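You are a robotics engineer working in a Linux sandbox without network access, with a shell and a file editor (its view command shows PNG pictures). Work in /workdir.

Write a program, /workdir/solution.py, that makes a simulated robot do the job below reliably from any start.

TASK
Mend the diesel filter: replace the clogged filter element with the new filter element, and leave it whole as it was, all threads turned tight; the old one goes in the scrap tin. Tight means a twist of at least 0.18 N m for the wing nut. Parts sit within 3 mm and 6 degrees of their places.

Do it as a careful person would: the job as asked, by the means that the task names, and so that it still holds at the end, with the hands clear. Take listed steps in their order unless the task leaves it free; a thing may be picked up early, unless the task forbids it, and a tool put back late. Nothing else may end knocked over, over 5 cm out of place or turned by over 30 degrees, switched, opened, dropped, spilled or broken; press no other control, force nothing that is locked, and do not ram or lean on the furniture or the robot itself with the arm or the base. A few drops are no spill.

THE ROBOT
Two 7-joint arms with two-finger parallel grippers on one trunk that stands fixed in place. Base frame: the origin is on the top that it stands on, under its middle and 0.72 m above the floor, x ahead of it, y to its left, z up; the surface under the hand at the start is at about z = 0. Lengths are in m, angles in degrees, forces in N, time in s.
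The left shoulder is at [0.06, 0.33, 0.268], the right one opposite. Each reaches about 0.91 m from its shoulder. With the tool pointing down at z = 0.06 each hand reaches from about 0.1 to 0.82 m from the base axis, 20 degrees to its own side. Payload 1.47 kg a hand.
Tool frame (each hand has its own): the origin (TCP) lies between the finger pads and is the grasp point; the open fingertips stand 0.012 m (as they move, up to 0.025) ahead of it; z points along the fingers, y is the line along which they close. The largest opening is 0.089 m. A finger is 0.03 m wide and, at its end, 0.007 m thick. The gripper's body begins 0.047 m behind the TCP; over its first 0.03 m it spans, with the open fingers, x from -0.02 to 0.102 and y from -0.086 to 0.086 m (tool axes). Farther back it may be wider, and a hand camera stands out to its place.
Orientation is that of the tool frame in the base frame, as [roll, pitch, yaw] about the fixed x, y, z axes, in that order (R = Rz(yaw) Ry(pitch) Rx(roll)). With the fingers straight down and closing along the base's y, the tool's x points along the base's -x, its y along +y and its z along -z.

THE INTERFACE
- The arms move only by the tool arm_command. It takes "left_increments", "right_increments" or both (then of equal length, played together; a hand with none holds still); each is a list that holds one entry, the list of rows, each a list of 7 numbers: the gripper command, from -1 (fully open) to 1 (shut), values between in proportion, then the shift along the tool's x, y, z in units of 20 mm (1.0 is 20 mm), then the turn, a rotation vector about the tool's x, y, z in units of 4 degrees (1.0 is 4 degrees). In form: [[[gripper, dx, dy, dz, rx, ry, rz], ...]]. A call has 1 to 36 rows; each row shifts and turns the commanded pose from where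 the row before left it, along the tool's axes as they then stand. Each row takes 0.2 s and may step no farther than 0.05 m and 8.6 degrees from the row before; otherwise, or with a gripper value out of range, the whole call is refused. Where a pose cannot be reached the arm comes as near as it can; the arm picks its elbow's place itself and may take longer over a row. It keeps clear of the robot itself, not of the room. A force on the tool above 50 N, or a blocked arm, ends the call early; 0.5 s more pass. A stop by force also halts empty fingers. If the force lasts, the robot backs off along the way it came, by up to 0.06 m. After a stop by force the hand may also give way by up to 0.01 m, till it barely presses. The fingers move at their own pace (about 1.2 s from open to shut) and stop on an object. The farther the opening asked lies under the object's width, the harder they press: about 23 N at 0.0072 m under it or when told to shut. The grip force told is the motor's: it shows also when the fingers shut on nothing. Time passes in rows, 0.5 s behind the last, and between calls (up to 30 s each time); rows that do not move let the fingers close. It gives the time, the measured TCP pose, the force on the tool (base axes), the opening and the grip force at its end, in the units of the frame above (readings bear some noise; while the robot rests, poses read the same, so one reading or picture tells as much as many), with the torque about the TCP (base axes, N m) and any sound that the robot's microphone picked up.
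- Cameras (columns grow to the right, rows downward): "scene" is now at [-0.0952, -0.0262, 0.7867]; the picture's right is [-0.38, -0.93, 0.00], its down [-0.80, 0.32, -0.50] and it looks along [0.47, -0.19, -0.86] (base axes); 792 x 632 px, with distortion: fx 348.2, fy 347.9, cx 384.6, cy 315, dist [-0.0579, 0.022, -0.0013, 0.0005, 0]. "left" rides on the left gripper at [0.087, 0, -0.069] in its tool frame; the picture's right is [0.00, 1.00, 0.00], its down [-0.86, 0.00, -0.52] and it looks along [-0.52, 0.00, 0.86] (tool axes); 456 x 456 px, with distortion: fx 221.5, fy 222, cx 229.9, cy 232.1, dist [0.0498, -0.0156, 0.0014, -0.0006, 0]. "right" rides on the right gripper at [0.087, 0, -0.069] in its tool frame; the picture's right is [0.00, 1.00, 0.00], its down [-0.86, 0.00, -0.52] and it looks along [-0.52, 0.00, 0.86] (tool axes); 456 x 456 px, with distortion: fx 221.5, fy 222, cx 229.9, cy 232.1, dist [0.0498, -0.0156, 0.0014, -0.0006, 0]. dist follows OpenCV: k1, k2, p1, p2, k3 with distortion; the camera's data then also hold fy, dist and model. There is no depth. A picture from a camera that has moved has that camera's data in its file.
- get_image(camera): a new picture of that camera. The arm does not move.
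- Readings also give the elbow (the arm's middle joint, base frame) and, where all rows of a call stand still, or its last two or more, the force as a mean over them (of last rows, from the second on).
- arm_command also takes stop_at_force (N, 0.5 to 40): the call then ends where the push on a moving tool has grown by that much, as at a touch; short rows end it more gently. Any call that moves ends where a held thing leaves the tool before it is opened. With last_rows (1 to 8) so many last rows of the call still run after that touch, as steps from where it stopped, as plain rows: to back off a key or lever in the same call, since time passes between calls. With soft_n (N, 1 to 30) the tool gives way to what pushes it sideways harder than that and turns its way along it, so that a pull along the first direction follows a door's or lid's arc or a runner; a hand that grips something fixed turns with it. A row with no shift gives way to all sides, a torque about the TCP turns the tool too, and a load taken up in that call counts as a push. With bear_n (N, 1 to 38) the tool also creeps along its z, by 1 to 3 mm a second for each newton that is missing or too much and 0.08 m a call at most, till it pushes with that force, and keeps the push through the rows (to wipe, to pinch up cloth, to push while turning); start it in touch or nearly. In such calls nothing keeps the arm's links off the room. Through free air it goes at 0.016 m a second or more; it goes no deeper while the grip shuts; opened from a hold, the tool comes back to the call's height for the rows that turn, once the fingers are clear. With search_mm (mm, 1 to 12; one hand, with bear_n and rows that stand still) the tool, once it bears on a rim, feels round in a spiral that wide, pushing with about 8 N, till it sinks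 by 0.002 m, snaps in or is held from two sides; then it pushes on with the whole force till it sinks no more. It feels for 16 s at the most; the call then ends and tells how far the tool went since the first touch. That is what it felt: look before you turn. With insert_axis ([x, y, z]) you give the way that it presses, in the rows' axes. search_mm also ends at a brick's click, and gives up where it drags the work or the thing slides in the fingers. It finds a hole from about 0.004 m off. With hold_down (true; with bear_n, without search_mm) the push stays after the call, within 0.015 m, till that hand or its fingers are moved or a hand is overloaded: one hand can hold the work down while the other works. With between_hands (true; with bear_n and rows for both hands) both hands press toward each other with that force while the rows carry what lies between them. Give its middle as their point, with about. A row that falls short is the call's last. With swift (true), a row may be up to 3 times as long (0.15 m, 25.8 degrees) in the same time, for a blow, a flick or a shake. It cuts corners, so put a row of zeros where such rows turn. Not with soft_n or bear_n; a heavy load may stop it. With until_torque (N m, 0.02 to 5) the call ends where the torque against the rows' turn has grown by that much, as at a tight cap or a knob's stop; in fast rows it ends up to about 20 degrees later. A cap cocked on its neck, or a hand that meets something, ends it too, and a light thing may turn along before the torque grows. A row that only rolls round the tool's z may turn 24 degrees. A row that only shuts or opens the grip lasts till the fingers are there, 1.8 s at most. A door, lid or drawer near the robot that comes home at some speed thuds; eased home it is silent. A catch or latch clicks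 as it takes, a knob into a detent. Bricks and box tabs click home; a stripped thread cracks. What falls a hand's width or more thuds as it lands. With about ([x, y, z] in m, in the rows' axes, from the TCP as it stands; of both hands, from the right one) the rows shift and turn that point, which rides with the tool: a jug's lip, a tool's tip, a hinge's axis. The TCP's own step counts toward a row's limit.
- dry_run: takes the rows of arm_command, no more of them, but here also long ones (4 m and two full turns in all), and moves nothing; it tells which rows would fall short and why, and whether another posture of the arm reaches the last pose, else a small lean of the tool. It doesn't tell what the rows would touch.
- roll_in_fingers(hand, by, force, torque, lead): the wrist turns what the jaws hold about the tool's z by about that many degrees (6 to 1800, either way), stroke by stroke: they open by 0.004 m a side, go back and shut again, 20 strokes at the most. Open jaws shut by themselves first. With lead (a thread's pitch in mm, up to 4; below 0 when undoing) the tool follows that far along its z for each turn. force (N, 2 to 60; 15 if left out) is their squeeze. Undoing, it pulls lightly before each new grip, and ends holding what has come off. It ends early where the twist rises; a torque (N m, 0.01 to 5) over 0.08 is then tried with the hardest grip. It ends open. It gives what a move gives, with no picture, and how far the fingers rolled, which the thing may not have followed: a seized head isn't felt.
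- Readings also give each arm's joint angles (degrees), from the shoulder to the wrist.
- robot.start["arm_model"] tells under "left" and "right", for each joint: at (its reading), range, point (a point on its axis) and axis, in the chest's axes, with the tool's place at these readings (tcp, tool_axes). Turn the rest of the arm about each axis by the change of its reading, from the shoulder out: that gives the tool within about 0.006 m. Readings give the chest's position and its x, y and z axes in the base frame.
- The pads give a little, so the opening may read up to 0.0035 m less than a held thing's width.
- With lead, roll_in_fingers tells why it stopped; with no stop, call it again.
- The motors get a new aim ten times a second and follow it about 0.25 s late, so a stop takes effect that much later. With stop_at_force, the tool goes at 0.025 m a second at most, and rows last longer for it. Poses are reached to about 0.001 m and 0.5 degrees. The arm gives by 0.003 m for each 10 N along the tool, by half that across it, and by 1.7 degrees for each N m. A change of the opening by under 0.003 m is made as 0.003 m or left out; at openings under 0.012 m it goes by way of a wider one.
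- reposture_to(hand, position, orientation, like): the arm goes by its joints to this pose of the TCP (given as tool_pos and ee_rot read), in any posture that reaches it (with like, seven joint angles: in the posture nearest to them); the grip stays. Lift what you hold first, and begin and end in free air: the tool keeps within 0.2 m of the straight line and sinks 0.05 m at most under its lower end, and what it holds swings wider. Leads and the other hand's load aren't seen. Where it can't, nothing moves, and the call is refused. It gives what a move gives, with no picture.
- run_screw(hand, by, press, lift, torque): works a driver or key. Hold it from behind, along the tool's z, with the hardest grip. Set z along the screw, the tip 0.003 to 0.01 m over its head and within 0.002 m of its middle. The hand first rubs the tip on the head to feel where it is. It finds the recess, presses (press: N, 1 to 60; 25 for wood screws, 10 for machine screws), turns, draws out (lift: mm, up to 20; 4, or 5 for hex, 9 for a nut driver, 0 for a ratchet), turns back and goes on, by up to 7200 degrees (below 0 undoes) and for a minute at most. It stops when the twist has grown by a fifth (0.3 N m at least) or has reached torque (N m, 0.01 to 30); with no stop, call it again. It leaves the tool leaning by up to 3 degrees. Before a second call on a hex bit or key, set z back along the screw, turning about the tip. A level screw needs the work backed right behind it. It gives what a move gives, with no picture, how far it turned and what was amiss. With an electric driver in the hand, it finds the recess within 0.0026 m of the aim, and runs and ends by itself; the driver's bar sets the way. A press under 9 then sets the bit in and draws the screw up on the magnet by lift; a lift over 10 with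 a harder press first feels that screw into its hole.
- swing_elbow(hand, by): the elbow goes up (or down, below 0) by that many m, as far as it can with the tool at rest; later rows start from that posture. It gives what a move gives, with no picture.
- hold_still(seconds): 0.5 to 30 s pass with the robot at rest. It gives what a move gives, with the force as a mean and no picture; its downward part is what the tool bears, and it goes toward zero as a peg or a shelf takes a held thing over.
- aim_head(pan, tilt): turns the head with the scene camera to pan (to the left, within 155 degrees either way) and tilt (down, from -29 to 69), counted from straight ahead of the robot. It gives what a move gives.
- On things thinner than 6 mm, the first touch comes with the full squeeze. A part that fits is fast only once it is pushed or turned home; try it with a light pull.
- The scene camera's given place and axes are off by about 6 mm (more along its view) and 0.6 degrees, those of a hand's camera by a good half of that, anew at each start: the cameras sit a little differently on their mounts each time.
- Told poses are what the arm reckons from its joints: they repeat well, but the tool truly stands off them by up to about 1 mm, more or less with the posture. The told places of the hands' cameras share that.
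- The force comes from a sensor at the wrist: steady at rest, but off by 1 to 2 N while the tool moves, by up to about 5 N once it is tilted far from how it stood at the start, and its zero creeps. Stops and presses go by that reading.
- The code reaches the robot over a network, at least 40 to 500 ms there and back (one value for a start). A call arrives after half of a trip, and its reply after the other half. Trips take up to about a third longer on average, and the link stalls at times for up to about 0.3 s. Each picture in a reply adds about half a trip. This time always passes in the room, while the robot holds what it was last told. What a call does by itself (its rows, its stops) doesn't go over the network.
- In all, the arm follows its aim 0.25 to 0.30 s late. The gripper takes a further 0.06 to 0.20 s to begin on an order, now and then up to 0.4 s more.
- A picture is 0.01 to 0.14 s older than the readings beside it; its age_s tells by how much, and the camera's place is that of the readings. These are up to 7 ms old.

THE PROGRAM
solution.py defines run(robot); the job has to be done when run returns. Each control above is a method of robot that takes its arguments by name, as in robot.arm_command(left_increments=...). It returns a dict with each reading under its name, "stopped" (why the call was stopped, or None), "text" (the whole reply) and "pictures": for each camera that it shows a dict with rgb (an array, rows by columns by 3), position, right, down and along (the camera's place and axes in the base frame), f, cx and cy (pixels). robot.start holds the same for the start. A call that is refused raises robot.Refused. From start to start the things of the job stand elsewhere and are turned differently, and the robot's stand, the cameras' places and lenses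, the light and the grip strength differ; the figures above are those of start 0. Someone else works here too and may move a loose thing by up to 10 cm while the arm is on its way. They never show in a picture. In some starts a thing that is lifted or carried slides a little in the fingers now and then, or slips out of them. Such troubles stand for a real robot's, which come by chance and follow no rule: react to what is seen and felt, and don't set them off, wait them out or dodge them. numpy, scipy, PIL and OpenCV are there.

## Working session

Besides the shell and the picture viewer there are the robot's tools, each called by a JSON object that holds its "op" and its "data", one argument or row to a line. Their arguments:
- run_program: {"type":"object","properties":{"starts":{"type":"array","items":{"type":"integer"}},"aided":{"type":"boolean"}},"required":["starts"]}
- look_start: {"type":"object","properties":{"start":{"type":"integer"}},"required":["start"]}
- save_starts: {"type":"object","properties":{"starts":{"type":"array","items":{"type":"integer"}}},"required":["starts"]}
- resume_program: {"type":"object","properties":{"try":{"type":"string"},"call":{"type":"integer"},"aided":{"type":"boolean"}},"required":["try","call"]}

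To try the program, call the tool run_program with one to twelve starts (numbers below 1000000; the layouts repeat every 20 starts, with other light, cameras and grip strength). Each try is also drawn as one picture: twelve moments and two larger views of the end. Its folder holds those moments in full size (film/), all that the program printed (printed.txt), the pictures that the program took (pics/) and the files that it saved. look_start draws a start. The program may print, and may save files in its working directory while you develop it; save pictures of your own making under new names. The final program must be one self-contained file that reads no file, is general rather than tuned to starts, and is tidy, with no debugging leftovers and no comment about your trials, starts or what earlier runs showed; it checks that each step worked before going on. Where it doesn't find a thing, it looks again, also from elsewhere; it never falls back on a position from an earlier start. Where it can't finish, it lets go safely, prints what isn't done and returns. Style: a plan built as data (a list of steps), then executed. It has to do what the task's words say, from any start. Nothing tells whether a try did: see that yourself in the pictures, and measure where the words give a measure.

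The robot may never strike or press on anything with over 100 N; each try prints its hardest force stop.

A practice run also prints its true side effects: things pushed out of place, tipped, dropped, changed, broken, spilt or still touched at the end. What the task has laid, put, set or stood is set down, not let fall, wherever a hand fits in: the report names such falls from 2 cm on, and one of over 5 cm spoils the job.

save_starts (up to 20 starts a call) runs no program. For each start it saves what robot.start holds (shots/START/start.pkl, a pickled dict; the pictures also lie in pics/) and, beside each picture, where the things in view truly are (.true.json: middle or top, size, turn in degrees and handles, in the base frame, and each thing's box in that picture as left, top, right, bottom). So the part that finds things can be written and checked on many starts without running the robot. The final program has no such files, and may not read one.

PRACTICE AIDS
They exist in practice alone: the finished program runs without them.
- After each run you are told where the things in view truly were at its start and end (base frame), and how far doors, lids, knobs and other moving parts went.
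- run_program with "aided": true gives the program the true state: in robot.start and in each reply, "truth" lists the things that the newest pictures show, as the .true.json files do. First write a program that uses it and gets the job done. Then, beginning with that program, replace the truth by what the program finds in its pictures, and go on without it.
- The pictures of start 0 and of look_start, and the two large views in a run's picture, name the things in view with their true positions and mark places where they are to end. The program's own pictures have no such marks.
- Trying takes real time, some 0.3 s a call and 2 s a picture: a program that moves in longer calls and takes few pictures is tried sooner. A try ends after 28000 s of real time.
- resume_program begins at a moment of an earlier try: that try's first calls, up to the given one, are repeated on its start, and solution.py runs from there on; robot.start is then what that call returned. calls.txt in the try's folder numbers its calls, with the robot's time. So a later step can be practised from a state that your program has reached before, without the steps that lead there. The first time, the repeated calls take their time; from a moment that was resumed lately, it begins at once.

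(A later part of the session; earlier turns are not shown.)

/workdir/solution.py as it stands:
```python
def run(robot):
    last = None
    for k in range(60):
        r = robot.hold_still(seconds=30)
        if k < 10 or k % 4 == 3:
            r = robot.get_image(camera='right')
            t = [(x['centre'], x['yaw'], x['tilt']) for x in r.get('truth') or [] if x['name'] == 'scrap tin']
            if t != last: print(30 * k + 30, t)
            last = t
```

{"op": "run_program", "data": {
  "starts": [161,165],
  "aided": true
}}

```text
start 161: the program ran to its end; ended at 1881 s after 83 calls; force stops 0; side effects: none; picture: runs/024_start161/film.png
truly, at the start (base frame, m): new filter element middle [0.514, -0.031, 0.025], turned -86.0 degrees; filter cover middle [0.3, 0.141, 0.106], turned -90.0 degrees; copper washer middle [0.3, 0.141, 0.143], turned -90.0 degrees; wing nut middle [0.3, 0.141, 0.157], turned -90.0 degrees; scrap tin middle [0.143, -0.044, 0.028], turned 94.0 degrees; thick short bolt middle [0.452, 0.369, 0.011], turned 67.0 degrees; filter body middle [0.3, 0.141, 0.084], turned -90.0 degrees; rubber seal middle [0.379, -0.159, 0.033], turned -90.0 degrees; small nut middle [0.476, 0.387, 0.007], turned -30.0 degrees; thin short bolt middle [0.478, 0.405, 0.009], turned 105.0 degrees; big nut middle [0.469, 0.421, 0.009], turned -70.0 degrees; small nut middle [0.492, 0.376, 0.007], turned -50.0 degrees; rubber seal middle [0.321, -0.159, 0.033], turned -90.0 degrees; flat washer middle [0.503, 0.393, 0.005], turned -90.0 degrees; big nut middle [0.495, 0.427, 0.009], turned -90.0 degrees; ball stud middle [0.544, 0.412, 0.016], turned to -0.0 degrees (shut 0.0, open 22.0)
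truly, at the end (base frame, m): new filter element middle [0.514, -0.031, 0.025], turned -86.0 degrees; filter cover middle [0.3, 0.141, 0.106], turned -90.0 degrees; copper washer middle [0.3, 0.141, 0.143], turned -90.0 degrees; wing nut middle [0.3, 0.141, 0.157], turned -90.0 degrees; scrap tin middle [0.143, -0.044, 0.028], turned 94.0 degrees; thick short bolt middle [0.452, 0.369, 0.011], turned 67.0 degrees; filter body middle [0.3, 0.141, 0.084], turned -90.0 degrees; rubber seal middle [0.379, -0.159, 0.033], turned -90.0 degrees; small nut middle [0.476, 0.387, 0.007], turned -30.0 degrees; thin short bolt middle [0.478, 0.405, 0.009], turned 105.0 degrees; big nut middle [0.469, 0.421, 0.009], turned -70.0 degrees; small nut middle [0.492, 0.376, 0.007], turned -50.0 degrees; rubber seal middle [0.321, -0.159, 0.033], turned -90.0 degrees; flat washer middle [0.503, 0.393, 0.005], turned -90.0 degrees; big nut middle [0.495, 0.427, 0.009], turned -90.0 degrees; ball stud middle [0.544, 0.412, 0.016], turned to -0.0 degrees (shut 0.0, open 22.0)
truly, parts that move: ball stud turns from 0 (shut) to 22 (open) degrees: -0 at the start, -0 to -0 on the way, -0 at the end
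30 [([0.143, -0.044, 0.028], 94.0, 12)]

start 165: the program ran to its end; ended at 1837 s after 83 calls; force stops 0; side effects: none; picture: runs/024_start165/film.png
truly, at the start (base frame, m): new filter element middle [0.437, -0.025, 0.05], turned 175.0 degrees; filter cover middle [0.35, 0.091, 0.106], turned -90.0 degrees; copper washer middle [0.35, 0.091, 0.143], turned -90.0 degrees; wing nut middle [0.35, 0.091, 0.157], turned -90.0 degrees; scrap tin middle [0.19, -0.065, 0.028], turned 114.0 degrees; rubber seal middle [0.429, -0.209, 0.033], turned -90.0 degrees; rubber seal middle [0.371, -0.209, 0.033], turned -90.0 degrees; dust ring middle [0.429, -0.289, 0.033], turned -90.0 degrees; pebble middle [0.654, -0.216, 0.004], turned -71.0 degrees; filter board middle [0.35, 0.016, 0.008], turned -90.0 degrees; rubber seal middle [0.313, -0.209, 0.033], turned -90.0 degrees; leaflet middle [0.821, -0.187, 0.133], turned -83.0 degrees; filter body middle [0.35, 0.091, 0.084], turned -90.0 degrees; dust ring middle [0.371, -0.289, 0.033], turned -90.0 degrees; pebble middle [0.65, -0.277, 0.005], turned 53.0 degrees; dust ring middle [0.313, -0.289, 0.033], turned -90.0 degrees
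truly, at the end (base frame, m): new filter element middle [0.437, -0.025, 0.05], turned 175.0 degrees; filter cover middle [0.35, 0.091, 0.106], turned -90.0 degrees; copper washer middle [0.35, 0.091, 0.143], turned -90.0 degrees; wing nut middle [0.35, 0.091, 0.157], turned -90.0 degrees; scrap tin middle [0.19, -0.065, 0.028], turned 114.0 degrees; rubber seal middle [0.429, -0.209, 0.033], turned -90.0 degrees; rubber seal middle [0.371, -0.209, 0.033], turned -90.0 degrees; dust ring middle [0.429, -0.289, 0.033], turned -90.0 degrees; pebble middle [0.654, -0.216, 0.004], turned -71.0 degrees; filter board middle [0.35, 0.016, 0.008], turned -90.0 degrees; rubber seal middle [0.313, -0.209, 0.033], turned -90.0 degrees; leaflet middle [0.821, -0.187, 0.133], turned -83.0 degrees; filter body middle [0.35, 0.091, 0.084], turned -90.0 degrees; dust ring middle [0.371, -0.289, 0.033], turned -90.0 degrees; pebble middle [0.65, -0.277, 0.005], turned 53.0 degrees; dust ring middle [0.313, -0.289, 0.033], turned -90.0 degrees
30 [([0.19, -0.065, 0.028], 114.0, 9)]
```

```bash
cd /workdir && wc -l src/* && cat build.sh && cat src/10_geometry.py
```

```text
  232 src/10_geometry.py
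  407 src/20_vision.py
  177 src/30_motion.py
  277 src/40_bench.py
  611 src/50_job.py
 1704 total
#!/bin/bash
# usage: build.sh [dev [drops]]
cd /workdir; cat src/[0-9]*.py > solution.py
if [ "$1" = dev ]; then sed "s/^DROPS = 0/DROPS = ${2:-0}/" dev/harness.py >> solution.py; fi
python3 -m pyflakes solution.py 2>/dev/null; python3 -c "exec(open('/workdir/solution.py').read())" && wc -l solution.py
from contextlib import suppress
from dataclasses import dataclass
from functools import cached_property, lru_cache
from itertools import chain, filterfalse, islice, product
from typing import NamedTuple

import cv2
import numpy as np
from scipy.spatial.transform import Rotation

MM = 0.001
UP = np.array([0.0, 0.0, 1.0])


# ---------------------------------------------------------------- geometry

def turn(axes, degrees):
    return Rotation.from_euler(axes, degrees, degrees=True).as_matrix()


def at(point, z):
    """The point moved to the height z."""
    return np.array([point[0], point[1], z], float)


def length(vectors):
    return np.sqrt(np.einsum('...i,...i', vectors, vectors))


def unit(vectors):
    return vectors / np.maximum(length(vectors), 1e-12)[..., None]


def heading(vector):
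    return float(np.degrees(np.arctan2(vector[1], vector[0])))


def wrapped(degrees, period=360):
    return (degrees + period / 2) % period - period / 2


def lattice(*axes):
    return np.stack(np.meshgrid(*axes, indexing='ij'), -1).reshape(-1, len(axes))


def patch(middle, half, spacing):
    """A square grid of spots (x, y) round the middle."""
    return middle[:2] + lattice(*[np.arange(-half, half + 1e-6, spacing)] * 2)


class Pose:
    """A frame: its origin and its axes (as columns) in the frame above it."""

    def __init__(self, origin=(0, 0, 0), axes=np.eye(3)):
        self.origin, self.axes = np.array(origin, float), np.array(axes, float)

    def outward(self, points):
        return points @ self.axes.T + self.origin

    def inward(self, points):
        return (points - self.origin) @ self.axes

    def __matmul__(self, other):
        return Pose(self.outward(other.origin), self.axes @ other.axes)

    def inverse(self):
        return Pose(-self.origin @ self.axes, self.axes.T)

    def nudged(self, step):
        """Shifted by step[:3] and turned about its origin by the rotation vector step[3:]."""
        return Pose(self.origin + step[:3], Rotation.from_rotvec(step[3:]).as_matrix() @ self.axes)

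    @property
    def tilt(self):
        return float(np.degrees(np.arccos(np.clip(self.axes[2, 2], -1, 1))))


# ---------------------------------------------------------------- shapes

class Piece:
    """A solid made from an outline (mm, counter-clockwise, across and up).

    The outline is swept round the z axis, or round a rectangular core of the given half
    sides. With a thickness it is a flat blade in the xz plane instead, mirrored in x.
    So many last corners of the outline as `dark` tells lie too deep inside to be seen.
    """
    CELL = 0.25 * MM
    RIM = 0.02

    def __init__(self, outline, core=(0, 0), thickness=0, dark=0, place=Pose()):
        self.outline, self.core = np.array(outline, float) * MM, np.array(core, float) * MM
        self.thickness, self.lit, self.place = thickness * MM, self.outline[:len(outline) - dark], place
        self.corner = np.array([-self.RIM, self.outline[:, 1].min() - self.RIM])
        cells = np.ceil((self.outline.max(0) + self.RIM - self.corner) / self.CELL).astype(int)
        solid = np.zeros(cells[::-1], np.uint8)
        for side in (1, -1):
            cv2.fillPoly(solid, [np.rint((self.outline * [side, 1] - self.corner) / self.CELL).astype(np.int32)], 1)
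        outside, inside = (cv2.distanceTransform(m, cv2.DIST_L2, 5) for m in (1 - solid, solid))
        self.chart = (outside - np.maximum(inside - 1, 0)).T * self.CELL

    def distance(self, points):
        """Signed distance from the surface."""
        p = self.place.inward(points)
        x, y = np.abs(p[..., 0]), np.abs(p[..., 1])
        across = x if self.thickness else np.hypot(np.maximum(x - self.core[0], 0), np.maximum(y - self.core[1], 0))
        i, j = (across - self.corner[0]) / self.CELL, (p[..., 2] - self.corner[1]) / self.CELL
        ic, jc = np.minimum(i, self.chart.shape[0] - 1), np.clip(j, 0, self.chart.shape[1] - 1)
        distance = self.chart[(ic + 0.5).astype(int), (jc + 0.5).astype(int)] + np.hypot(i - ic, j - jc) * self.CELL
        return np.maximum(distance, y - self.thickness / 2) if self.thickness else distance

    def sides(self):
        return zip(self.outline, np.roll(self.outline, -1, 0))

    def ring(self, radius, z, spacing):
        count = 4 * int(np.clip(np.ceil(1.6 * radius / spacing), 1 if self.core.any() else 3, 16))
        angles = (np.arange(count) + 0.5) * 2 * np.pi / count
        rays = np.c_[np.cos(angles), np.sin(angles)]
        corners = np.c_[radius / np.cos(np.pi / count) * rays + np.sign(rays) * self.core, np.full(count, z)]
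        return list(zip(corners, np.roll(corners, -1, 0)))

    def creases(self, spacing):
        """The sharp edges, as pairs of end points."""
        if self.thickness:
            half = self.thickness / 2
            return [(np.array([m * a[0], y0, a[1]]), np.array([m * c[0], y1, c[1]])) for a, b in self.sides()
                    for m in (1, -1) for y0, c, y1 in ((half, b, half), (-half, b, -half), (half, a, -half))]
        return [line for radius, z in self.lit if radius > 0 for line in self.ring(radius, z, spacing)]

    def contours(self, eye):
        """The lines along which the swept faces turn away from the eye, as pairs of end points."""
        if self.thickness or self.core.any():
            return []
        eye, lines = self.place.inward(eye), []
        for (r0, z0), (r1, z1) in self.sides():
            if z1 - z0 > 2.5 * MM:
                cosine = (r0 + (r1 - r0) * (eye[2] - z0) / (z1 - z0)) / max(np.hypot(eye[0], eye[1]), 1e-9)
                for angle in np.arctan2(eye[1], eye[0]) + np.arccos(cosine) * np.array([1, -1]) if abs(cosine) < 1 else ():
                    ray = np.array([np.cos(angle), np.sin(angle), 0])
                    lines.append((r0 * ray + z0 * UP, r1 * ray + z1 * UP))
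        return lines

    def strokes(self, lines, spacing):
        """Cuts lines into short strokes: their middles and their spans."""
        middles, spans = [np.zeros((0, 3))], [np.zeros((0, 3))]
        for a, b in lines:
            count = max(1, round(length(b - a) / spacing))
            middles.append(a + np.outer((np.arange(count) + 0.5) / count, b - a))
            spans.append(np.tile((b - a) / count, (count, 1)))
        return self.place.outward(np.vstack(middles)), np.vstack(spans) @ self.place.axes.T

    def faces(self, spacing):
        """Points spread over the surface, with their outward normals."""
        if self.thickness:
            middle = self.outline.mean(0)
            spots = np.vstack([[middle], middle + 0.6 * (self.outline - middle)])
            found = [(m * x, s * self.thickness / 2, z, 0, s, 0) for x, z in spots for m in (1, -1) for s in (1, -1)]
        else:
            found = []
            for a, b in self.sides():
                count, (dr, dz) = round(length(b - a) / spacing + 0.2), unit(b - a)
                for radius, z in a + np.outer((np.arange(count) + 0.5) / max(count, 1), b - a):
                    if radius > 0:
                        middles = self.strokes(self.ring(radius, z, spacing), spacing)
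                        points, spans = self.place.inward(middles[0]), unit(middles[1] @ self.place.axes)
                        found += list(np.c_[points, dz * spans[:, 1], -dz * spans[:, 0], np.full(len(points), -dr)])
        found = np.array(found).reshape(-1, 6)
        return self.place.outward(found[:, :3]), found[:, 3:] @ self.place.axes.T


class Shape:
    """A rigid thing made of pieces; its origin is the middle of its foot."""

    def __init__(self, *pieces, spacing):
        self.pieces, self.spacing = pieces, spacing * MM
        self.creases = self._join(p.strokes(p.creases(self.spacing), self.spacing) for p in pieces)
        self.skin, self.normals = self._join(p.faces(2 * self.spacing) for p in pieces)
        self.hull = np.vstack([self.creases[0], self.skin])
        self.middle = UP * (self.hull[:, 2].max() + self.hull[:, 2].min()) / 2
        self.height = self.hull[:, 2].max()
        self.radius = length(self.hull[:, :2]).max()
        self.reach = length(self.hull - self.middle).max()

    @staticmethod
    def _join(pairs):
        return tuple(np.vstack(column) for column in zip(*pairs))

    def distance(self, points):
        return np.min([piece.distance(points) for piece in self.pieces], axis=0)

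    def edges(self, eye):
        """The strokes that may show as edges from the eye: their middles and their spans."""
        return self._join([self.creases] + [p.strokes(p.contours(eye), self.spacing) for p in self.pieces])

    def hides(self, points, eye, steps=24):
        """Whether the shape stands between each of the points and the eye."""
        rays = unit(eye - points)
        nearest = np.sum((self.middle - points) * rays, -1)
        chord = np.sqrt(np.maximum(self.reach ** 2 - length(self.middle - points) ** 2 + nearest ** 2, 0))
        first, last = np.maximum(nearest - chord, 0.8 * MM), nearest + chord
        crossing, hidden = np.flatnonzero(last > first), np.zeros(len(points), bool)
        way = first[crossing, None] + (last - first)[crossing, None] * np.linspace(0, 1, steps) ** 1.6
        marched = points[crossing, None] + way[..., None] * rays[crossing, None]
        hidden[crossing] = (self.distance(marched) < -0.3 * MM).any(-1)
        return hidden


def tube(inner, outer, height):
    return [(inner, 0), (outer, 0), (outer, height), (inner, height)]


def nipple(side):
    outline = [(0, 35), (9, 35), (9, 50), (4.5, 50), (4.5, 68), (0, 68)]
    return Piece(outline, place=Pose(28.5 * MM * UP, turn('y', 90 * side)))


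def bolt_hole(x, y):
    return Piece([(0, 11), (4.5, 12), (0, 12)], place=Pose((x * MM, y * MM, 0)))


NUT = Shape(Piece([(5.1, 0), (10.4, 0), (8.6, 12), (5.1, 12)]),
            Piece([(9.6, 2.6), (20, 6.3), (24.5, 16.6), (21, 23.5), (13.6, 23.1), (8.4, 12)], thickness=4), spacing=2)
WASHER = Shape(Piece(tube(6, 14.9, 5)), spacing=2)
COVER = Shape(Piece([(32.5, 6), (37, 6), (37, 0), (40, 0), (40, 8.7), (36.1, 9), (35.8, 47.6), (32.3, 54), (12, 54),
                     (12, 69), (6, 69), (6, 50), (32.5, 50)], dark=2), spacing=4)
PLATE = Shape(Piece([(5.7, 0), (21.8, 0), (22, 2.8), (10, 3), (9.8, 14), (5.7, 14)]), spacing=2.5)
ELEMENT = Shape(Piece([(9.4, 0), (25.9, 0), (25.9, 2.4), (25.9, 67.6), (25.9, 70), (9.4, 70)]), spacing=4)
BODY = Shape(Piece(tube(0, 1, 12), core=(69, 44)),
             Piece([(0, 12), (35.7, 12), (35.7, 62), (31.4, 62), (31.4, 20), (0, 20)]),
             Piece([(0, 20), (5, 20), (5, 136), (3.3, 138), (0, 138)]),
             nipple(1), nipple(-1), *(bolt_hole(x, y) for x in (57, -57) for y in (32, -32)), spacing=4)
TIN = Shape(Piece([(0, 0), (9, 0), (10.5, 35), (7.5, 34.5), (6.4, 3), (0, 3)], core=(44.4, 39.4)), spacing=6)
BOARD = Shape(Piece(tube(0, 1, 15), core=(162.5, 133.5)), spacing=12)
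```

```bash
cd /workdir && cat src/20_vision.py
```

```text
# ---------------------------------------------------------------- vision

# Each material's colour (a, b of CIELAB) at these lightnesses.
LIGHTNESS = (5, 15, 30, 45, 60, 75, 88, 97)
MATERIALS = {
    'steel': [(0, 0), (1, 2), (2, 3), (2, 3), (1, 1), (1, 1), (1, 0), (0, 0)],
    'copper': [(15, 9), (21, 20), (27, 30), (31, 36), (28, 41), (17, 40), (5, 31), (-2, 13)],
    'brass': [(4, 6), (8, 19), (8, 31), (7, 38), (5, 44), (0, 47), (-3, 40), (-7, 24)],
    'paint': [(17, 7), (30, 20), (39, 28), (44, 28), (37, 22), (24, 14), (12, 8), (6, 5)],
    'paper': [(6, 7), (11, 20), (14, 34), (18, 44), (17, 53), (12, 58), (4, 55), (-4, 40)],
    'soot': [(1, 2), (2, 7), (3, 9), (4, 11), (3, 10), (2, 9), (2, 7), (0, 4)],
    'wood': [(3, 6), (7, 14), (8, 18), (9, 22), (9, 25), (8, 25), (6, 20), (2, 10)],
    'stone': [(1, 2), (2, 5), (2, 6), (3, 7), (3, 8), (3, 8), (2, 5), (1, 2)],
}
WOOD_RGB = np.array([160, 127, 93])

# A finger's thickness (second column) by the distance behind its tip.
FINGER = np.array([(0, 7), (18, 7), (19, 13), (41, 13), (43, 18), (49, 20), (62, 32), (68, 48)]) * MM


def fingertip(opening):
    """How far the fingertips stand ahead of the grasp point."""
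    return float(np.interp(opening, [0.03, 0.04, 0.05, 0.06, 0.075, 0.089], [0.025, 0.024, 0.0228, 0.021, 0.017, 0.012]))


@dataclass
class Thing:
    shape: Shape
    pose: Pose

    @property
    def middle(self):
        return self.pose.outward(self.shape.middle)

    @cached_property
    def points(self):
        return self.pose.outward(self.shape.hull)

    def distance(self, points):
        return self.shape.distance(self.pose.inward(points))

    def carried(self, motion):
        return Thing(self.shape, motion @ self.pose)

    def nudged(self, step):
        """Shifted by step[:3] and turned about its middle by step[3:]."""
        pivot = Pose(self.shape.middle)
        return Thing(self.shape, (self.pose @ pivot).nudged(np.asarray(step, float)) @ pivot.inverse())


def centred(shape, middle, axes):
    return Thing(shape, Pose(middle - axes @ shape.middle, axes))


def upright(shape, spot, z, yaw=0.0):
    return Thing(shape, Pose(at(spot, z), turn('z', yaw)))


class Mount:
    """What is known of a hand's camera beyond what its pictures tell."""

    def __init__(self):
        self.offset = Pose()        # its true frame in its told frame
        self.bias = np.zeros(3)     # how far its told places stand off the told places of the tool
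        self.seat = None            # its told frame in the tool's frame
        self.gain = np.ones(3)      # takes out its colour cast


class View:
    """A picture from a hand's camera, with the pose and the opening of that hand."""

    def __init__(self, picture, mount, tool, opening):
        left, _, right = np.linalg.svd(np.array([picture[k] for k in ('right', 'down', 'along')], float).T)
        self.told, self.told_tool = Pose(picture['position'], left @ right), tool
        self.mount, self.opening, self.rgb = mount, opening, np.asarray(picture['rgb'])
        self.lens = np.array([[picture['f'], 0, picture['cx']], [0, picture['fy'], picture['cy']], [0, 0, 1]], float)
        self.distortion = np.array(picture['dist'], float)
        self.size = np.array(self.rgb.shape[1::-1])
        self.tints = {}

    def refresh(self):
        """Forgets what was worked out with an earlier state of the mount."""
        self.tints = {}
        for name in ('lab', 'hand', 'grain'):
            vars(self).pop(name, None)

    @property
    def camera(self):
        return Pose(-self.mount.bias) @ self.told @ self.mount.offset

    @property
    def tool(self):
        """The tool's pose; the camera's told place is steadier than the tool's own reading."""
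        return Pose(-self.mount.bias) @ self.told @ self.mount.seat.inverse() if self.mount.seat else self.told_tool

    def project(self, points):
        local, (k1, k2, p1, p2, k3) = self.camera.inward(points), self.distortion
        flat = local[..., :2] / np.maximum(local[..., 2:], 1e-3)
        r2 = np.minimum(flat[..., :1] ** 2 + flat[..., 1:] ** 2, 2.5)
        swell = 1 + r2 * (k1 + r2 * (k2 + r2 * k3)) + 2 * (p2 * flat[..., :1] + p1 * flat[..., 1:])
        return (flat * swell + r2 * [p2, p1]) * self.lens.diagonal()[:2] + self.lens[:2, 2]

    def meet(self, pixel, z):
        """Where the ray through the pixel reaches the height z."""
        x, y = cv2.undistortPoints(np.array([[pixel]], float), self.lens, self.distortion).ravel()
        ray = self.camera.axes @ [x, y, 1]
        return self.camera.origin + ray * (z - self.camera.origin[2]) / min(ray[2], -1e-3)

    @cached_property
    def lab(self):
        balanced = np.clip(self.rgb * self.mount.gain / 255, 0, 1).astype(np.float32)
        return cv2.cvtColor(cv2.GaussianBlur(balanced, (0, 0), 0.6), cv2.COLOR_RGB2Lab)

    @cached_property
    def hand(self):
        """1 where the picture shows a finger, 2 where it shows the gripper's body or is at its border."""
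        mask, tip, gap = np.zeros(self.size[::-1], np.uint8), fingertip(self.opening), self.opening / 2
        for side in (1, -1):
            for pair in zip(FINGER, FINGER[1:]):
                corners = [(x, side * y, tip - back + 0.5 * MM) for back, thickness in pair
                           for x in (-0.015, 0.015) for y in (gap - 0.5 * MM, gap + thickness + MM)]
                outline = np.rint(self.project(self.tool.outward(np.array(corners)))).astype(np.int32)
                cv2.fillConvexPoly(mask, cv2.convexHull(outline), 1)
        mask[round(0.84 * self.size[1]):] = mask[:3] = mask[:, :3] = mask[:, -3:] = 2
        return mask

    @cached_property
    def grain(self):
        """For each pixel, how plain an edge runs there (size) and across which direction (half the angle)."""
        dx, dy = (cv2.Scharr(self.lab, -1, *order) / 32 for order in ((1, 0), (0, 1)))
        tensor = np.dstack([np.sum(dx * dx - dy * dy, -1), np.sum(2 * dx * dy, -1)])
        size = length(tensor)
        around = cv2.GaussianBlur(np.sqrt(size), (0, 0), 2.5) ** 2
        tensor *= ((self.hand == 0) / (size + 0.7 * around + 3))[..., None]
        return cv2.GaussianBlur(tensor.astype(np.float32), (0, 0), 0.9).view(np.complex64)[..., 0]

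    def likeness(self, material):
        light, colour = self.lab[..., 0], self.lab[..., 1:]
        usual = np.dstack([np.interp(light, LIGHTNESS, channel) for channel in np.transpose(MATERIALS[material])])
        return np.exp(-0.5 * (length(colour - usual) / (4 + 0.14 * length(usual))) ** 2)

    def tint(self, materials):
        """For each pixel, from -1 to 1, how much more it looks like one of the materials than like the bench."""
        if materials not in self.tints:
            own, bench = (np.max([self.likeness(m) for m in group], 0) for group in (materials, ('wood', 'stone')))
            dark = np.clip((38 - self.lab[..., 0]) / 16, 0, 1) if 'soot' in materials else 0
            self.tints[materials] = ((own - bench * (1 - dark) - 0.3 * (1 - own)) * (self.hand == 0)).astype(np.float32)
        return self.tints[materials]

    def clear(self, things):
        """1 where the picture shows neither the hand nor one of the things."""
        mask = (self.hand == 0).astype(np.uint8)
        for thing in things:
            for piece in thing.shape.pieces:
                points = thing.points[np.abs(piece.distance(thing.shape.hull)) < MM]
                cv2.fillConvexPoly(mask, cv2.convexHull(np.rint(self.project(points)).astype(np.int32)), 0)
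        return cv2.erode(mask, np.ones((5, 5), np.uint8))

    def sample(self, image, pixels):
        column, row = np.moveaxis(np.clip(np.rint(pixels).astype(int), 0, self.size - 1), -1, 0)
        return image[row, column]

    def shows(self, points, things=(), steps=24):
        """Whether each point is in the picture, and not behind the hand or one of the things."""
        cover = self.sample(self.hand, self.project(points))
        between = np.abs(self.tool.inward(points)[:, 1]) < self.opening / 2 - 1.5 * MM
        seen, eye = (cover == 0) | (cover == 1) & between, self.camera.origin
        for thing in things:
            seen[seen] = ~thing.shape.hides(thing.pose.inward(points[seen]), thing.pose.inward(eye), steps)
        return seen

    def trace(self, thing, others=(), steps=48):
        """The thing's edges that should show: their middles and spans in its own frame."""
        middles, spans = thing.shape.edges(thing.pose.inward(self.camera.origin))
        seen = self.shows(thing.pose.outward(middles), (thing, *others), steps)
        return middles[seen], spans[seen]

    def draw(self, pose, middles, spans):
        """Strokes as the picture should show them: their pixels, unit normals and lengths."""
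        first, last = self.project(pose.outward(np.array([middles - spans / 2, middles + spans / 2])))
        along = last - first
        return (first + last) / 2, unit(along)[:, ::-1] * [1, -1], np.minimum(length(along), 6)

    def probe(self, pixels, normals, spread):
        """Looks across each stroke for an edge: how far off it lies, and how plain it is (0 to 1)."""
        if not len(pixels):
            return np.zeros(0), np.zeros(0)
        across = np.arange(-np.ceil(2.5 * spread) - 1, np.ceil(2.5 * spread) + 1.25, 0.5)
        line = pixels[:, None] + across[:, None] * normals[:, None]
        along = (normals[:, ::-1] * [1, -1])[:, None]
        left, middle, right = (cv2.remap(self.lab, (line + side * along).astype(np.float32), None, cv2.INTER_CUBIC)
                               for side in (-1, 0, 1))
        colours = (left + middle + right) / 3
        slope = length(colours[:, 2:] - colours[:, :-2])
        drift = length(right - left)[:, 2:-2] / 2
        before, peak, after = slope[:, :-2], slope[:, 1:-1], slope[:, 2:]
        plain = peak ** 2 / (peak ** 2 + 2.0 ** 2 + 3 * drift ** 2) * ((peak >= before) & (peak > after))
        offsets = across[2:-2] + 0.25 * (after - before) / np.maximum(2 * peak - before - after, 1e-6) * (plain > 0)
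        best = np.argmax(plain * peak ** 0.3 * np.exp(-0.5 * (offsets / spread) ** 2), axis=1)[:, None]
        return np.take_along_axis(offsets, best, 1)[:, 0], np.take_along_axis(plain, best, 1)[:, 0]

    def pull(self, points, normals):
        """How many pixels each point moves along its normal for each metre that it moves in the base frame."""
        camera = self.camera
        local = camera.inward(points)
        inward = -np.sum(normals * local[:, :2], -1) / local[:, 2]
        return (np.c_[normals, inward] * self.lens[0, 0] / local[:, 2:]) @ camera.axes.T

    def sweep(self, image, anchors, offsets, weights):
        """For each anchor pixel, the weighted sum of the image at the offsets from it."""
        anchors, offsets = (np.rint(p).astype(int) @ [1, self.size[0]] for p in (anchors, offsets))
        return (np.take(image, anchors[:, None] + offsets, mode='clip') @ weights.astype(image.dtype)).real

    def match(self, anchors, offsets, normals, lengths):
        """How well the picture's edges agree with strokes that are laid at the offsets from each anchor."""
        return self.sweep(self.grain, anchors, offsets, lengths * (normals[:, 0] - 1j * normals[:, 1]) ** 2)

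    def slip(self, drawings, radius):
        """The shift of the drawn strokes, within the radius, that fits the picture best."""
        pixels, normals, lengths = (np.concatenate(column) for column in zip(*drawings))
        shifts = lattice(*[np.arange(-radius, radius + 1)] * 2)
        return shifts[np.argmax(self.match(shifts, pixels, normals, lengths) - 0.002 * lengths.sum() * length(shifts))]


def adjust(things, slacks, views, others=(), mount=None, spreads=(2.5, 2, 1.5, 1.2, 1, 0.8), slip=0):
    """Moves the things onto the edges in the views, and with them the camera's mount, if it is given.

    A slack holds the doubt in a thing's pose: m along and radians about the base axes.
    With slip, the drawing may at first be off by that many pixels in each view.
    """
    things = list(things)
    firmness = 1 / np.square(np.concatenate([*slacks, [0.005] * 3 + [0.01] * 3]))
    total = np.zeros(len(firmness))
    for number, spread in enumerate(spreads):
        if number % 3 == 0:
            traces = [[view.trace(t, [o for o in (*things, *others) if o is not t]) for t in things] for view in views]
        normal, drive = np.diag(firmness), -firmness * total
        for view, strokes in zip(views, traces):
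            camera = view.camera
            drawings = [view.draw(thing.pose, *own) for thing, own in zip(things, strokes)]
            shift = view.slip(drawings, slip) if slip and number < 2 else np.zeros(2)
            for index, (pixels, normals, lengths) in enumerate(drawings):
                offsets, plain = view.probe(pixels + shift, normals, spread)
                weights = lengths / 6 * plain / (spread ** 2 + 2 * offsets ** 2)
                points = things[index].pose.outward(strokes[index][0])
                pulls, rows = view.pull(points, normals), np.zeros((len(points), len(total)))
                rows[:, 6 * index:6 * index + 6] = np.c_[pulls, np.cross(points - things[index].middle, pulls)]
                if mount:
                    rows[:, -6:] = -np.c_[pulls @ camera.axes, np.cross(points - camera.origin, pulls) @ camera.axes]
                normal += rows.T @ (rows * weights[:, None])
                drive += rows.T @ ((offsets + normals @ shift) * weights)
        step = np.linalg.solve(normal, drive)
        total += step
        things = [thing.nudged(own) for thing, own in zip(things, step.reshape(-1, 6))]
        if mount:
            mount.offset = mount.offset @ Pose().nudged(step[-6:])
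    return things


@dataclass
class Sighting:
    """A thing as it was fitted to some views, and how well they bear it out."""
    thing: Thing
    edges: float     # the share of its edges that show where they should
    colour: float    # the mean tint of its faces
    extent: float    # the length of those edges, in pixels

    @property
    def trust(self):
        return self.edges + 0.1 * max(self.colour, 0) if self.colour > -0.75 else 0.0

    @property
    def luck(self):
        """The share of edges that a search may come upon by chance; it is larger for a small thing."""
        return 4 / np.sqrt(self.extent)

    @property
    def score(self):
        return (self.edges + 0.25 * self.colour - 0.3) * np.sqrt(self.extent)


def judge(thing, materials, views, others=()):
    found, extent, tints = 0.0, 1e-6, [0.0]
    skin, normals = thing.pose.outward(thing.shape.skin), thing.shape.normals @ thing.pose.axes.T
    for view in views:
        pixels, across, lengths = view.draw(thing.pose, *view.trace(thing, others))
        offsets, plain = view.probe(pixels, across, 1.0)
        found, extent = found + np.sum(lengths * plain * np.exp(-0.5 * (offsets / 0.9) ** 2)), extent + lengths.sum()
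        facing = skin[np.sum(normals * unit(view.camera.origin - skin), -1) > 0.3]
        tints += list(view.sample(view.tint(materials), view.project(facing[view.shows(facing, (thing, *others))])))
    return Sighting(thing, found / extent, float(np.mean(tints)), extent)


def scan(shape, materials, views, spots, attitudes, floors, keep=6):
    """Tries the shape at all spots, in all attitudes, resting on each floor; gives the best few that differ."""
    feet = np.vstack([np.c_[spots, np.full(len(spots), z)] for z in floors])
    sides = np.array([0.27, 0.27, 0.14]) * (min(view.camera.origin[2] for view in views) - max(floors))
    span = np.ptp(feet, axis=0) + 1e-6
    tiles = np.floor((feet - feet.min(0)) * np.ceil(span / sides) / span) @ [1, 100, 10000]    # one drawing serves each
    found = []
    for axes in attitudes:
        rest = -np.min((shape.hull - shape.middle) @ axes[2])
        for tile in np.unique(tiles):
            middles = feet[tiles == tile] + rest * UP
            thing = centred(shape, middles.mean(0), axes)
            skin, normals = thing.pose.outward(shape.skin), shape.normals @ axes.T
            total, extent = np.zeros(len(middles)), 1e-6
            for view in views:
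                anchors, anchor = view.project(middles), view.project(thing.middle)
                if np.any(np.abs(anchor / view.size - [0.5, 0.4]) > 0.5):
                    continue
                eye = thing.pose.inward(view.camera.origin)
                strokes = np.array(shape.edges(eye))
                strokes = strokes[:, ::1 + strokes.shape[1] // 250]
                pixels, across, lengths = view.draw(thing.pose, *strokes[:, ~shape.hides(strokes[0], eye, 10)])
                facing = skin[np.sum(normals * unit(view.camera.origin - skin), -1) > 0.3]
                facing = view.project(facing[::1 + len(facing) // 30]) - anchor
                total += view.match(anchors, pixels - anchor, across, lengths)
                total += view.sweep(view.tint(materials), anchors, facing, np.full(len(facing), 0.25 * lengths.sum() / max(len(facing), 1)))
                extent += lengths.sum()
            best = np.argmax(total)
            found.append((total[best] / np.sqrt(extent) - 0.1 * np.sqrt(extent), centred(shape, middles[best], axes)))
    chosen = []
    for _, thing in sorted(found, key=lambda entry: -entry[0]):
        if len(chosen) < keep and all(apart(thing, other) > 0.3 * shape.reach for other in chosen):
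            chosen.append(thing)
    return chosen


def settle(starts, materials, views, others, slack=(0.01,) * 3 + (0.4,) * 3, rounds=2):
    """Fits each of the starting things to the views; then shakes the best fit, to get it out of a false rest."""
    def fit(thing):
        return judge(adjust([thing], [slack], views, others, spreads=(4, 3.5, 3, 2.5, 2, 1.5, 1.2, 1, 0.8))[0],
                     materials, views, others)

    best = max(map(fit, starts), key=lambda sighting: sighting.score)
    shakes = np.diag(np.minimum(slack, [0.004] * 3 + [0.2] * 3))
    for _ in range(rounds):
        tried = [fit(best.thing.nudged(step)) for step in (*shakes, *-shakes) if length(step * [1, 1, 1, .02, .02, .02]) > 2 * MM]
        before, best = best, max([best, *tried], key=lambda sighting: sighting.score)
        if best.score < before.score + 0.5:
            break
    return best


def apart(thing, other):
    """How far the first thing's surface strays from that of the second."""
    return float(np.max(np.abs(other.distance(thing.points[::3]))))


def leads(shape, materials, views, known, around, earlier=None):
    """Places worth a closer look, best first: they show the materials and differ from the earlier views, if any.

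    They lie level with the point `around`, and those near it count more. `known` are the things whose
    places are known; `earlier` holds views from the same poses and what was known then.
    """
    cell, height = 2 * MM, around[2]
    xs, ys = np.arange(0, 0.8, cell), np.arange(-0.55, 0.55, cell)
    points = np.c_[lattice(xs, ys), np.full(len(xs) * len(ys), height)].reshape(len(xs), len(ys), 3)
    total, count = np.zeros(points.shape[:2], np.float32), np.zeros(points.shape[:2], np.float32)
    for number, view in enumerate(views):
        pixels = view.project(points).astype(np.float32)
        clear = cv2.remap(view.clear(known), pixels, None, cv2.INTER_NEAREST)
        evidence = cv2.remap(view.tint(materials), pixels, None, cv2.INTER_LINEAR)
        if earlier:
            past, past_pixels = earlier[0][number], earlier[0][number].project(points).astype(np.float32)
            both = clear * cv2.remap(past.clear(earlier[1]), past_pixels, None, cv2.INTER_NEAREST)
            now, then = cv2.remap(view.lab, pixels, None, cv2.INTER_LINEAR), cv2.remap(past.lab, past_pixels, None, cv2.INTER_LINEAR)
            change = now - then
            drift = cv2.medianBlur(np.clip(change * both[..., None] * 2 + 128, 0, 255).astype(np.uint8), 61) / 2 - 64
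            changed = np.clip((length((change - drift) * [0.6, 1, 1]) - 4) / 7, 0, 1)
            evidence = np.where(both, changed * (0.6 + 0.5 * evidence), 0.3 * evidence)
        total += clear * np.maximum(evidence, 0)
        count += clear
    size = 0.4 * shape.reach / cell
    heat = cv2.GaussianBlur(total, (0, 0), size) / (cv2.GaussianBlur(count, (0, 0), size) + 0.5)
    heat = (heat / (1 + (length(points - around) / 0.4) ** 4)).astype(np.float32)
    peaks = (heat == cv2.dilate(heat, np.ones((25, 25), np.uint8))) & (heat > 0.04)
    return points[peaks][np.argsort(-heat[peaks])], np.sort(heat[peaks])[::-1]


def calibrate(mount, views, things, slacks):
    """Finds how the camera sits on its hand, from views of upright things all round; gives their poses too."""
    rows = np.vstack([np.c_[view.told_tool.axes, np.eye(3)[:, :2]] for view in views])
    gaps = np.concatenate([view.told.origin - view.told_tool.origin for view in views])
    fitted = np.linalg.lstsq(rows, gaps, rcond=None)[0]
    turns = Rotation.from_matrix([view.told_tool.axes.T @ view.told.axes for view in views])
    mount.seat, mount.bias = Pose(fitted[:3], turns.mean().as_matrix()), at(fitted[3:], 0)
    things = adjust(things, slacks, views, mount=mount, spreads=(2.5, 2.5, 2), slip=14)
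    return adjust(things, slacks, views, mount=mount, spreads=(2, 1.5, 1.2, 1, 0.8, 0.8))


def board_spots(board, margin, spacing):
    """A grid of points on top of the board that keeps the margin from its edges."""
    halves = BOARD.hull.max(0)[:2] - margin
    axes = [np.linspace(-half, half, round(2 * half / spacing) + 1) for half in halves]
    return board.pose.outward(lattice(*axes, [BOARD.height]))


def balance(mount, views, board, things):
    """Finds the camera's colour cast from the bare wood of the board."""
    points = board_spots(board, margin=0.015, spacing=0.02)
    colours = np.vstack([view.sample(view.rgb, view.project(points[view.shows(points, things)])) for view in views])
    gain = WOOD_RGB / np.median(colours, axis=0)
    mount.gain = gain / gain[1]
```

```bash
cd /workdir && cat src/30_motion.py
```

```text
# ---------------------------------------------------------------- motion

FULLY_OPEN = 0.0887
SHOULDER = (0.06, -0.33)                            # the right one
PLAY = np.diag([0.0004] * 3 + [0.004] * 3) ** 2     # the variance with which an arm rests off its aim


class Trouble(Exception):
    """Something did not go as it should."""


class Stance(NamedTuple):
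    """A pose of the tool and an opening of its jaws.

    At yaw 0 the tool points down and closes along y, with its camera on the robot's side.
    Lean tips it about the line along which it closes, so that the camera rises.
    """
    position: np.ndarray
    yaw: float
    lean: float = 0.0
    opening: float = FULLY_OPEN
    roll: float = 0.0

    @property
    def pose(self):
        return Pose(self.position, turn('ZXY', [self.yaw, self.roll, 180 + self.lean]))

    def but(self, **changes):
        return self._replace(**changes)

    def posed(self, pose):
        """The stance with that pose, and with its yaw wound like this one's."""
        yaw, roll, pitch = Rotation.from_matrix(pose.axes).as_euler('ZXY', degrees=True)
        return Stance(pose.origin, self.yaw + wrapped(yaw - self.yaw), wrapped(pitch - 180), self.opening, roll)

    def gap(self, pose):
        """How far the stance is from the pose; a degree counts as a millimetre."""
        step = pose.inverse() @ self.pose
        return length(step.origin) + np.degrees(Rotation.from_matrix(step.axes).magnitude()) * MM

    def shifted(self, step):
        return self.but(position=self.position + step)

    def at_height(self, z):
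        return self.but(position=at(self.position, z))

    def toward(self, goal, step=0.03, swing=8.0):
        """The stances on the straight way to the goal, at most step (m) and swing (degrees) apart."""
        first, last = (np.array([*s.position, s.yaw, s.lean, s.roll]) for s in (self, goal))
        count = int(np.ceil(max(length((last - first)[:3]) / step, length((last - first)[3:]) / swing, 1) - 1e-6))
        return [Stance(row[:3].round(4), row[3], row[4], goal.opening, row[5]) for row in np.linspace(first, last, count + 1)[1:]]

    def through(self, goals, step=0.03, swing=8.0):
        return [stance for start, goal in zip([self, *goals], goals) for stance in start.toward(goal, step, swing)]


@lru_cache(maxsize=None)
def hand_hull(millimetres):
    """Points on the fingers, the gripper, its camera and the wrist, in the tool's frame, at that opening."""
    gap, tip, parts = millimetres * MM / 2, fingertip(millimetres * MM), []
    for back in np.arange(0, tip + 0.047, 0.006):
        outer = min(gap + np.interp(back, *FINGER.T), 0.086)
        parts.append(lattice(np.linspace(-0.015, 0.015, 5), [-outer, -gap, gap, outer], [tip - back]))
    parts.append(lattice([-0.023, 0, 0.023], np.linspace(-0.088, 0.088, 13), [-0.045, -0.061, -0.077]))
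    parts.append(lattice(np.linspace(0.04, 0.105, 5), np.linspace(-0.06, 0.06, 9), [-0.045, -0.077]))
    parts.append(lattice([-0.044, 0.05, 0.105], np.linspace(-0.06, 0.06, 7), [-0.078, -0.105, -0.135, -0.16]))
    parts.append(lattice([-0.05, 0, 0.05], [-0.05, 0, 0.05], np.linspace(-0.32, -0.185, 6)))
    return np.vstack(parts)


def outline(stance):
    """The hand's hull in that stance, in the base frame."""
    return stance.pose.outward(hand_hull(round(stance.opening / MM)))


class Hand:
    """One arm with its gripper and its camera.

    The arm adds each step to its aim, which it doesn't tell; so the aim is kept count of here.
    """

    def __init__(self, robot, side):
        self.robot, self.side, self.reading, self.mount = robot, side, robot.start, Mount()
        self.reset(Stance(np.zeros(3), 0).posed(self.pose))

    def read(self, name):
        return np.array(self.reading[f'{self.side}_{name}'], float)

    @property
    def pose(self):
        return Pose(self.read('tool_pos'), turn('xyz', self.read('ee_rot')))

    @property
    def opening(self):
        return float(self.read('width'))

    def miss(self, stance):
        return stance.gap(self.pose)

    def reset(self, aim):
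        """Begins the count anew from a guess at the aim."""
        self.aim, self.anchor, self.doubt = aim, aim.position, 3 * PLAY

    def reckon(self):
        """Trues the aim by the reading, as a Kalman filter does; for use in free air."""
        pose, aim, lever = self.pose, self.aim.pose, np.eye(6)
        lever[:3, 3:] = np.cross(np.eye(3), aim.origin - self.anchor).T
        doubt = lever @ self.doubt @ lever.T + 0.05 * PLAY
        gain = doubt @ np.linalg.inv(doubt + PLAY)
        error = np.r_[pose.origin - aim.origin, Rotation.from_matrix(pose.axes @ aim.axes.T).as_rotvec()]
        self.aim, self.anchor, self.doubt = self.aim.posed(aim.nudged(gain @ error)), aim.origin, doubt - gain @ doubt

    def rows(self, path):
        rows = []
        for before, after in zip([self.aim, *path], path):
            step = before.pose.inverse() @ after.pose
            spin = Rotation.from_matrix(step.axes).as_rotvec(degrees=True)
            rows.append([max(1 - 2 * after.opening / FULLY_OPEN, -1), *step.origin / 0.02, *spin / 4])
        return {f'{self.side}_increments': [np.round(rows, 6).tolist()]}

    def follow(self, path, **guard):
        """Goes through the stances; False if the guard (stop_at_force on an upright way, until_torque) ended that."""
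        for first in range(0, len(path), 36):
            start, leg = self.aim, path[first:first + 36]
            self.reading = self.robot.arm_command(**self.rows(leg), **guard)
            self.aim, stopped, text = leg[-1], self.reading['stopped'], self.reading['text']
            if "on the row's line" in text:
                self.aim = min(leg, key=self.miss).at_height(self.pose.origin[2])
                self.doubt = self.doubt + PLAY * [0.3, 0.3, 3, 0, 0, 0]
                return False
            if stopped or 'out of reach' in text or self.miss(self.aim) > 8 * MM:
                self.reset(min([start, *leg], key=self.miss).posed(self.pose).but(opening=leg[-1].opening))
                if 'grew' in text:
                    return False
                raise Trouble(f'the {self.side} arm did not get there: {stopped or "out of reach"}')
        return True

    def move(self, goal, step=0.03, swing=8.0, **guard):
        return self.follow(self.aim.toward(goal, step, swing), **guard)

    def set_jaws(self, opening):
        self.move(self.aim.but(opening=opening))

    def feel_down(self, z, step, force):
        """Sinks toward the height z till the force tells of a touch; gives how far above z that was."""
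        self.move(self.aim.at_height(z), step, stop_at_force=force)
        return self.aim.position[2] - z

    def rest(self, seconds=0.5):
        self.reading = self.robot.hold_still(seconds=seconds)

    def reaches(self, goals):
        """Whether the arm can go through these stances from where it is."""
        try:
            return 'fall short' not in self.robot.dry_run(**self.rows(self.aim.through(goals, 0.2, 45)))['text']
        except self.robot.Refused:
            return False

    @property
    def cramp(self):
        """How far the upper arm has rolled; the arm lets it drift, till its joints come to their ends."""
        return abs(self.read('joint angles')[2])

    def reposture(self, goal):
        """Goes to the stance by the joints, into the usual posture with the elbow up."""
        bearing = heading(goal.position[:2] - SHOULDER)
        joints = [bearing, 20, 0, 100, 0, 70, float(np.clip(bearing - 180 - goal.yaw, -165, 165))]
        orientation = Rotation.from_matrix(goal.pose.axes).as_euler('xyz', degrees=True)
        self.reading = self.robot.reposture_to(hand=self.side, position=goal.position.tolist(),
                                               orientation=orientation.tolist(), like=joints)
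        self.reset(goal.but(opening=self.aim.opening).posed(self.pose))

    def look(self):
        picture = self.robot.get_image(camera=self.side)['pictures'][self.side]
        return View(picture, self.mount, self.pose, self.opening)
```

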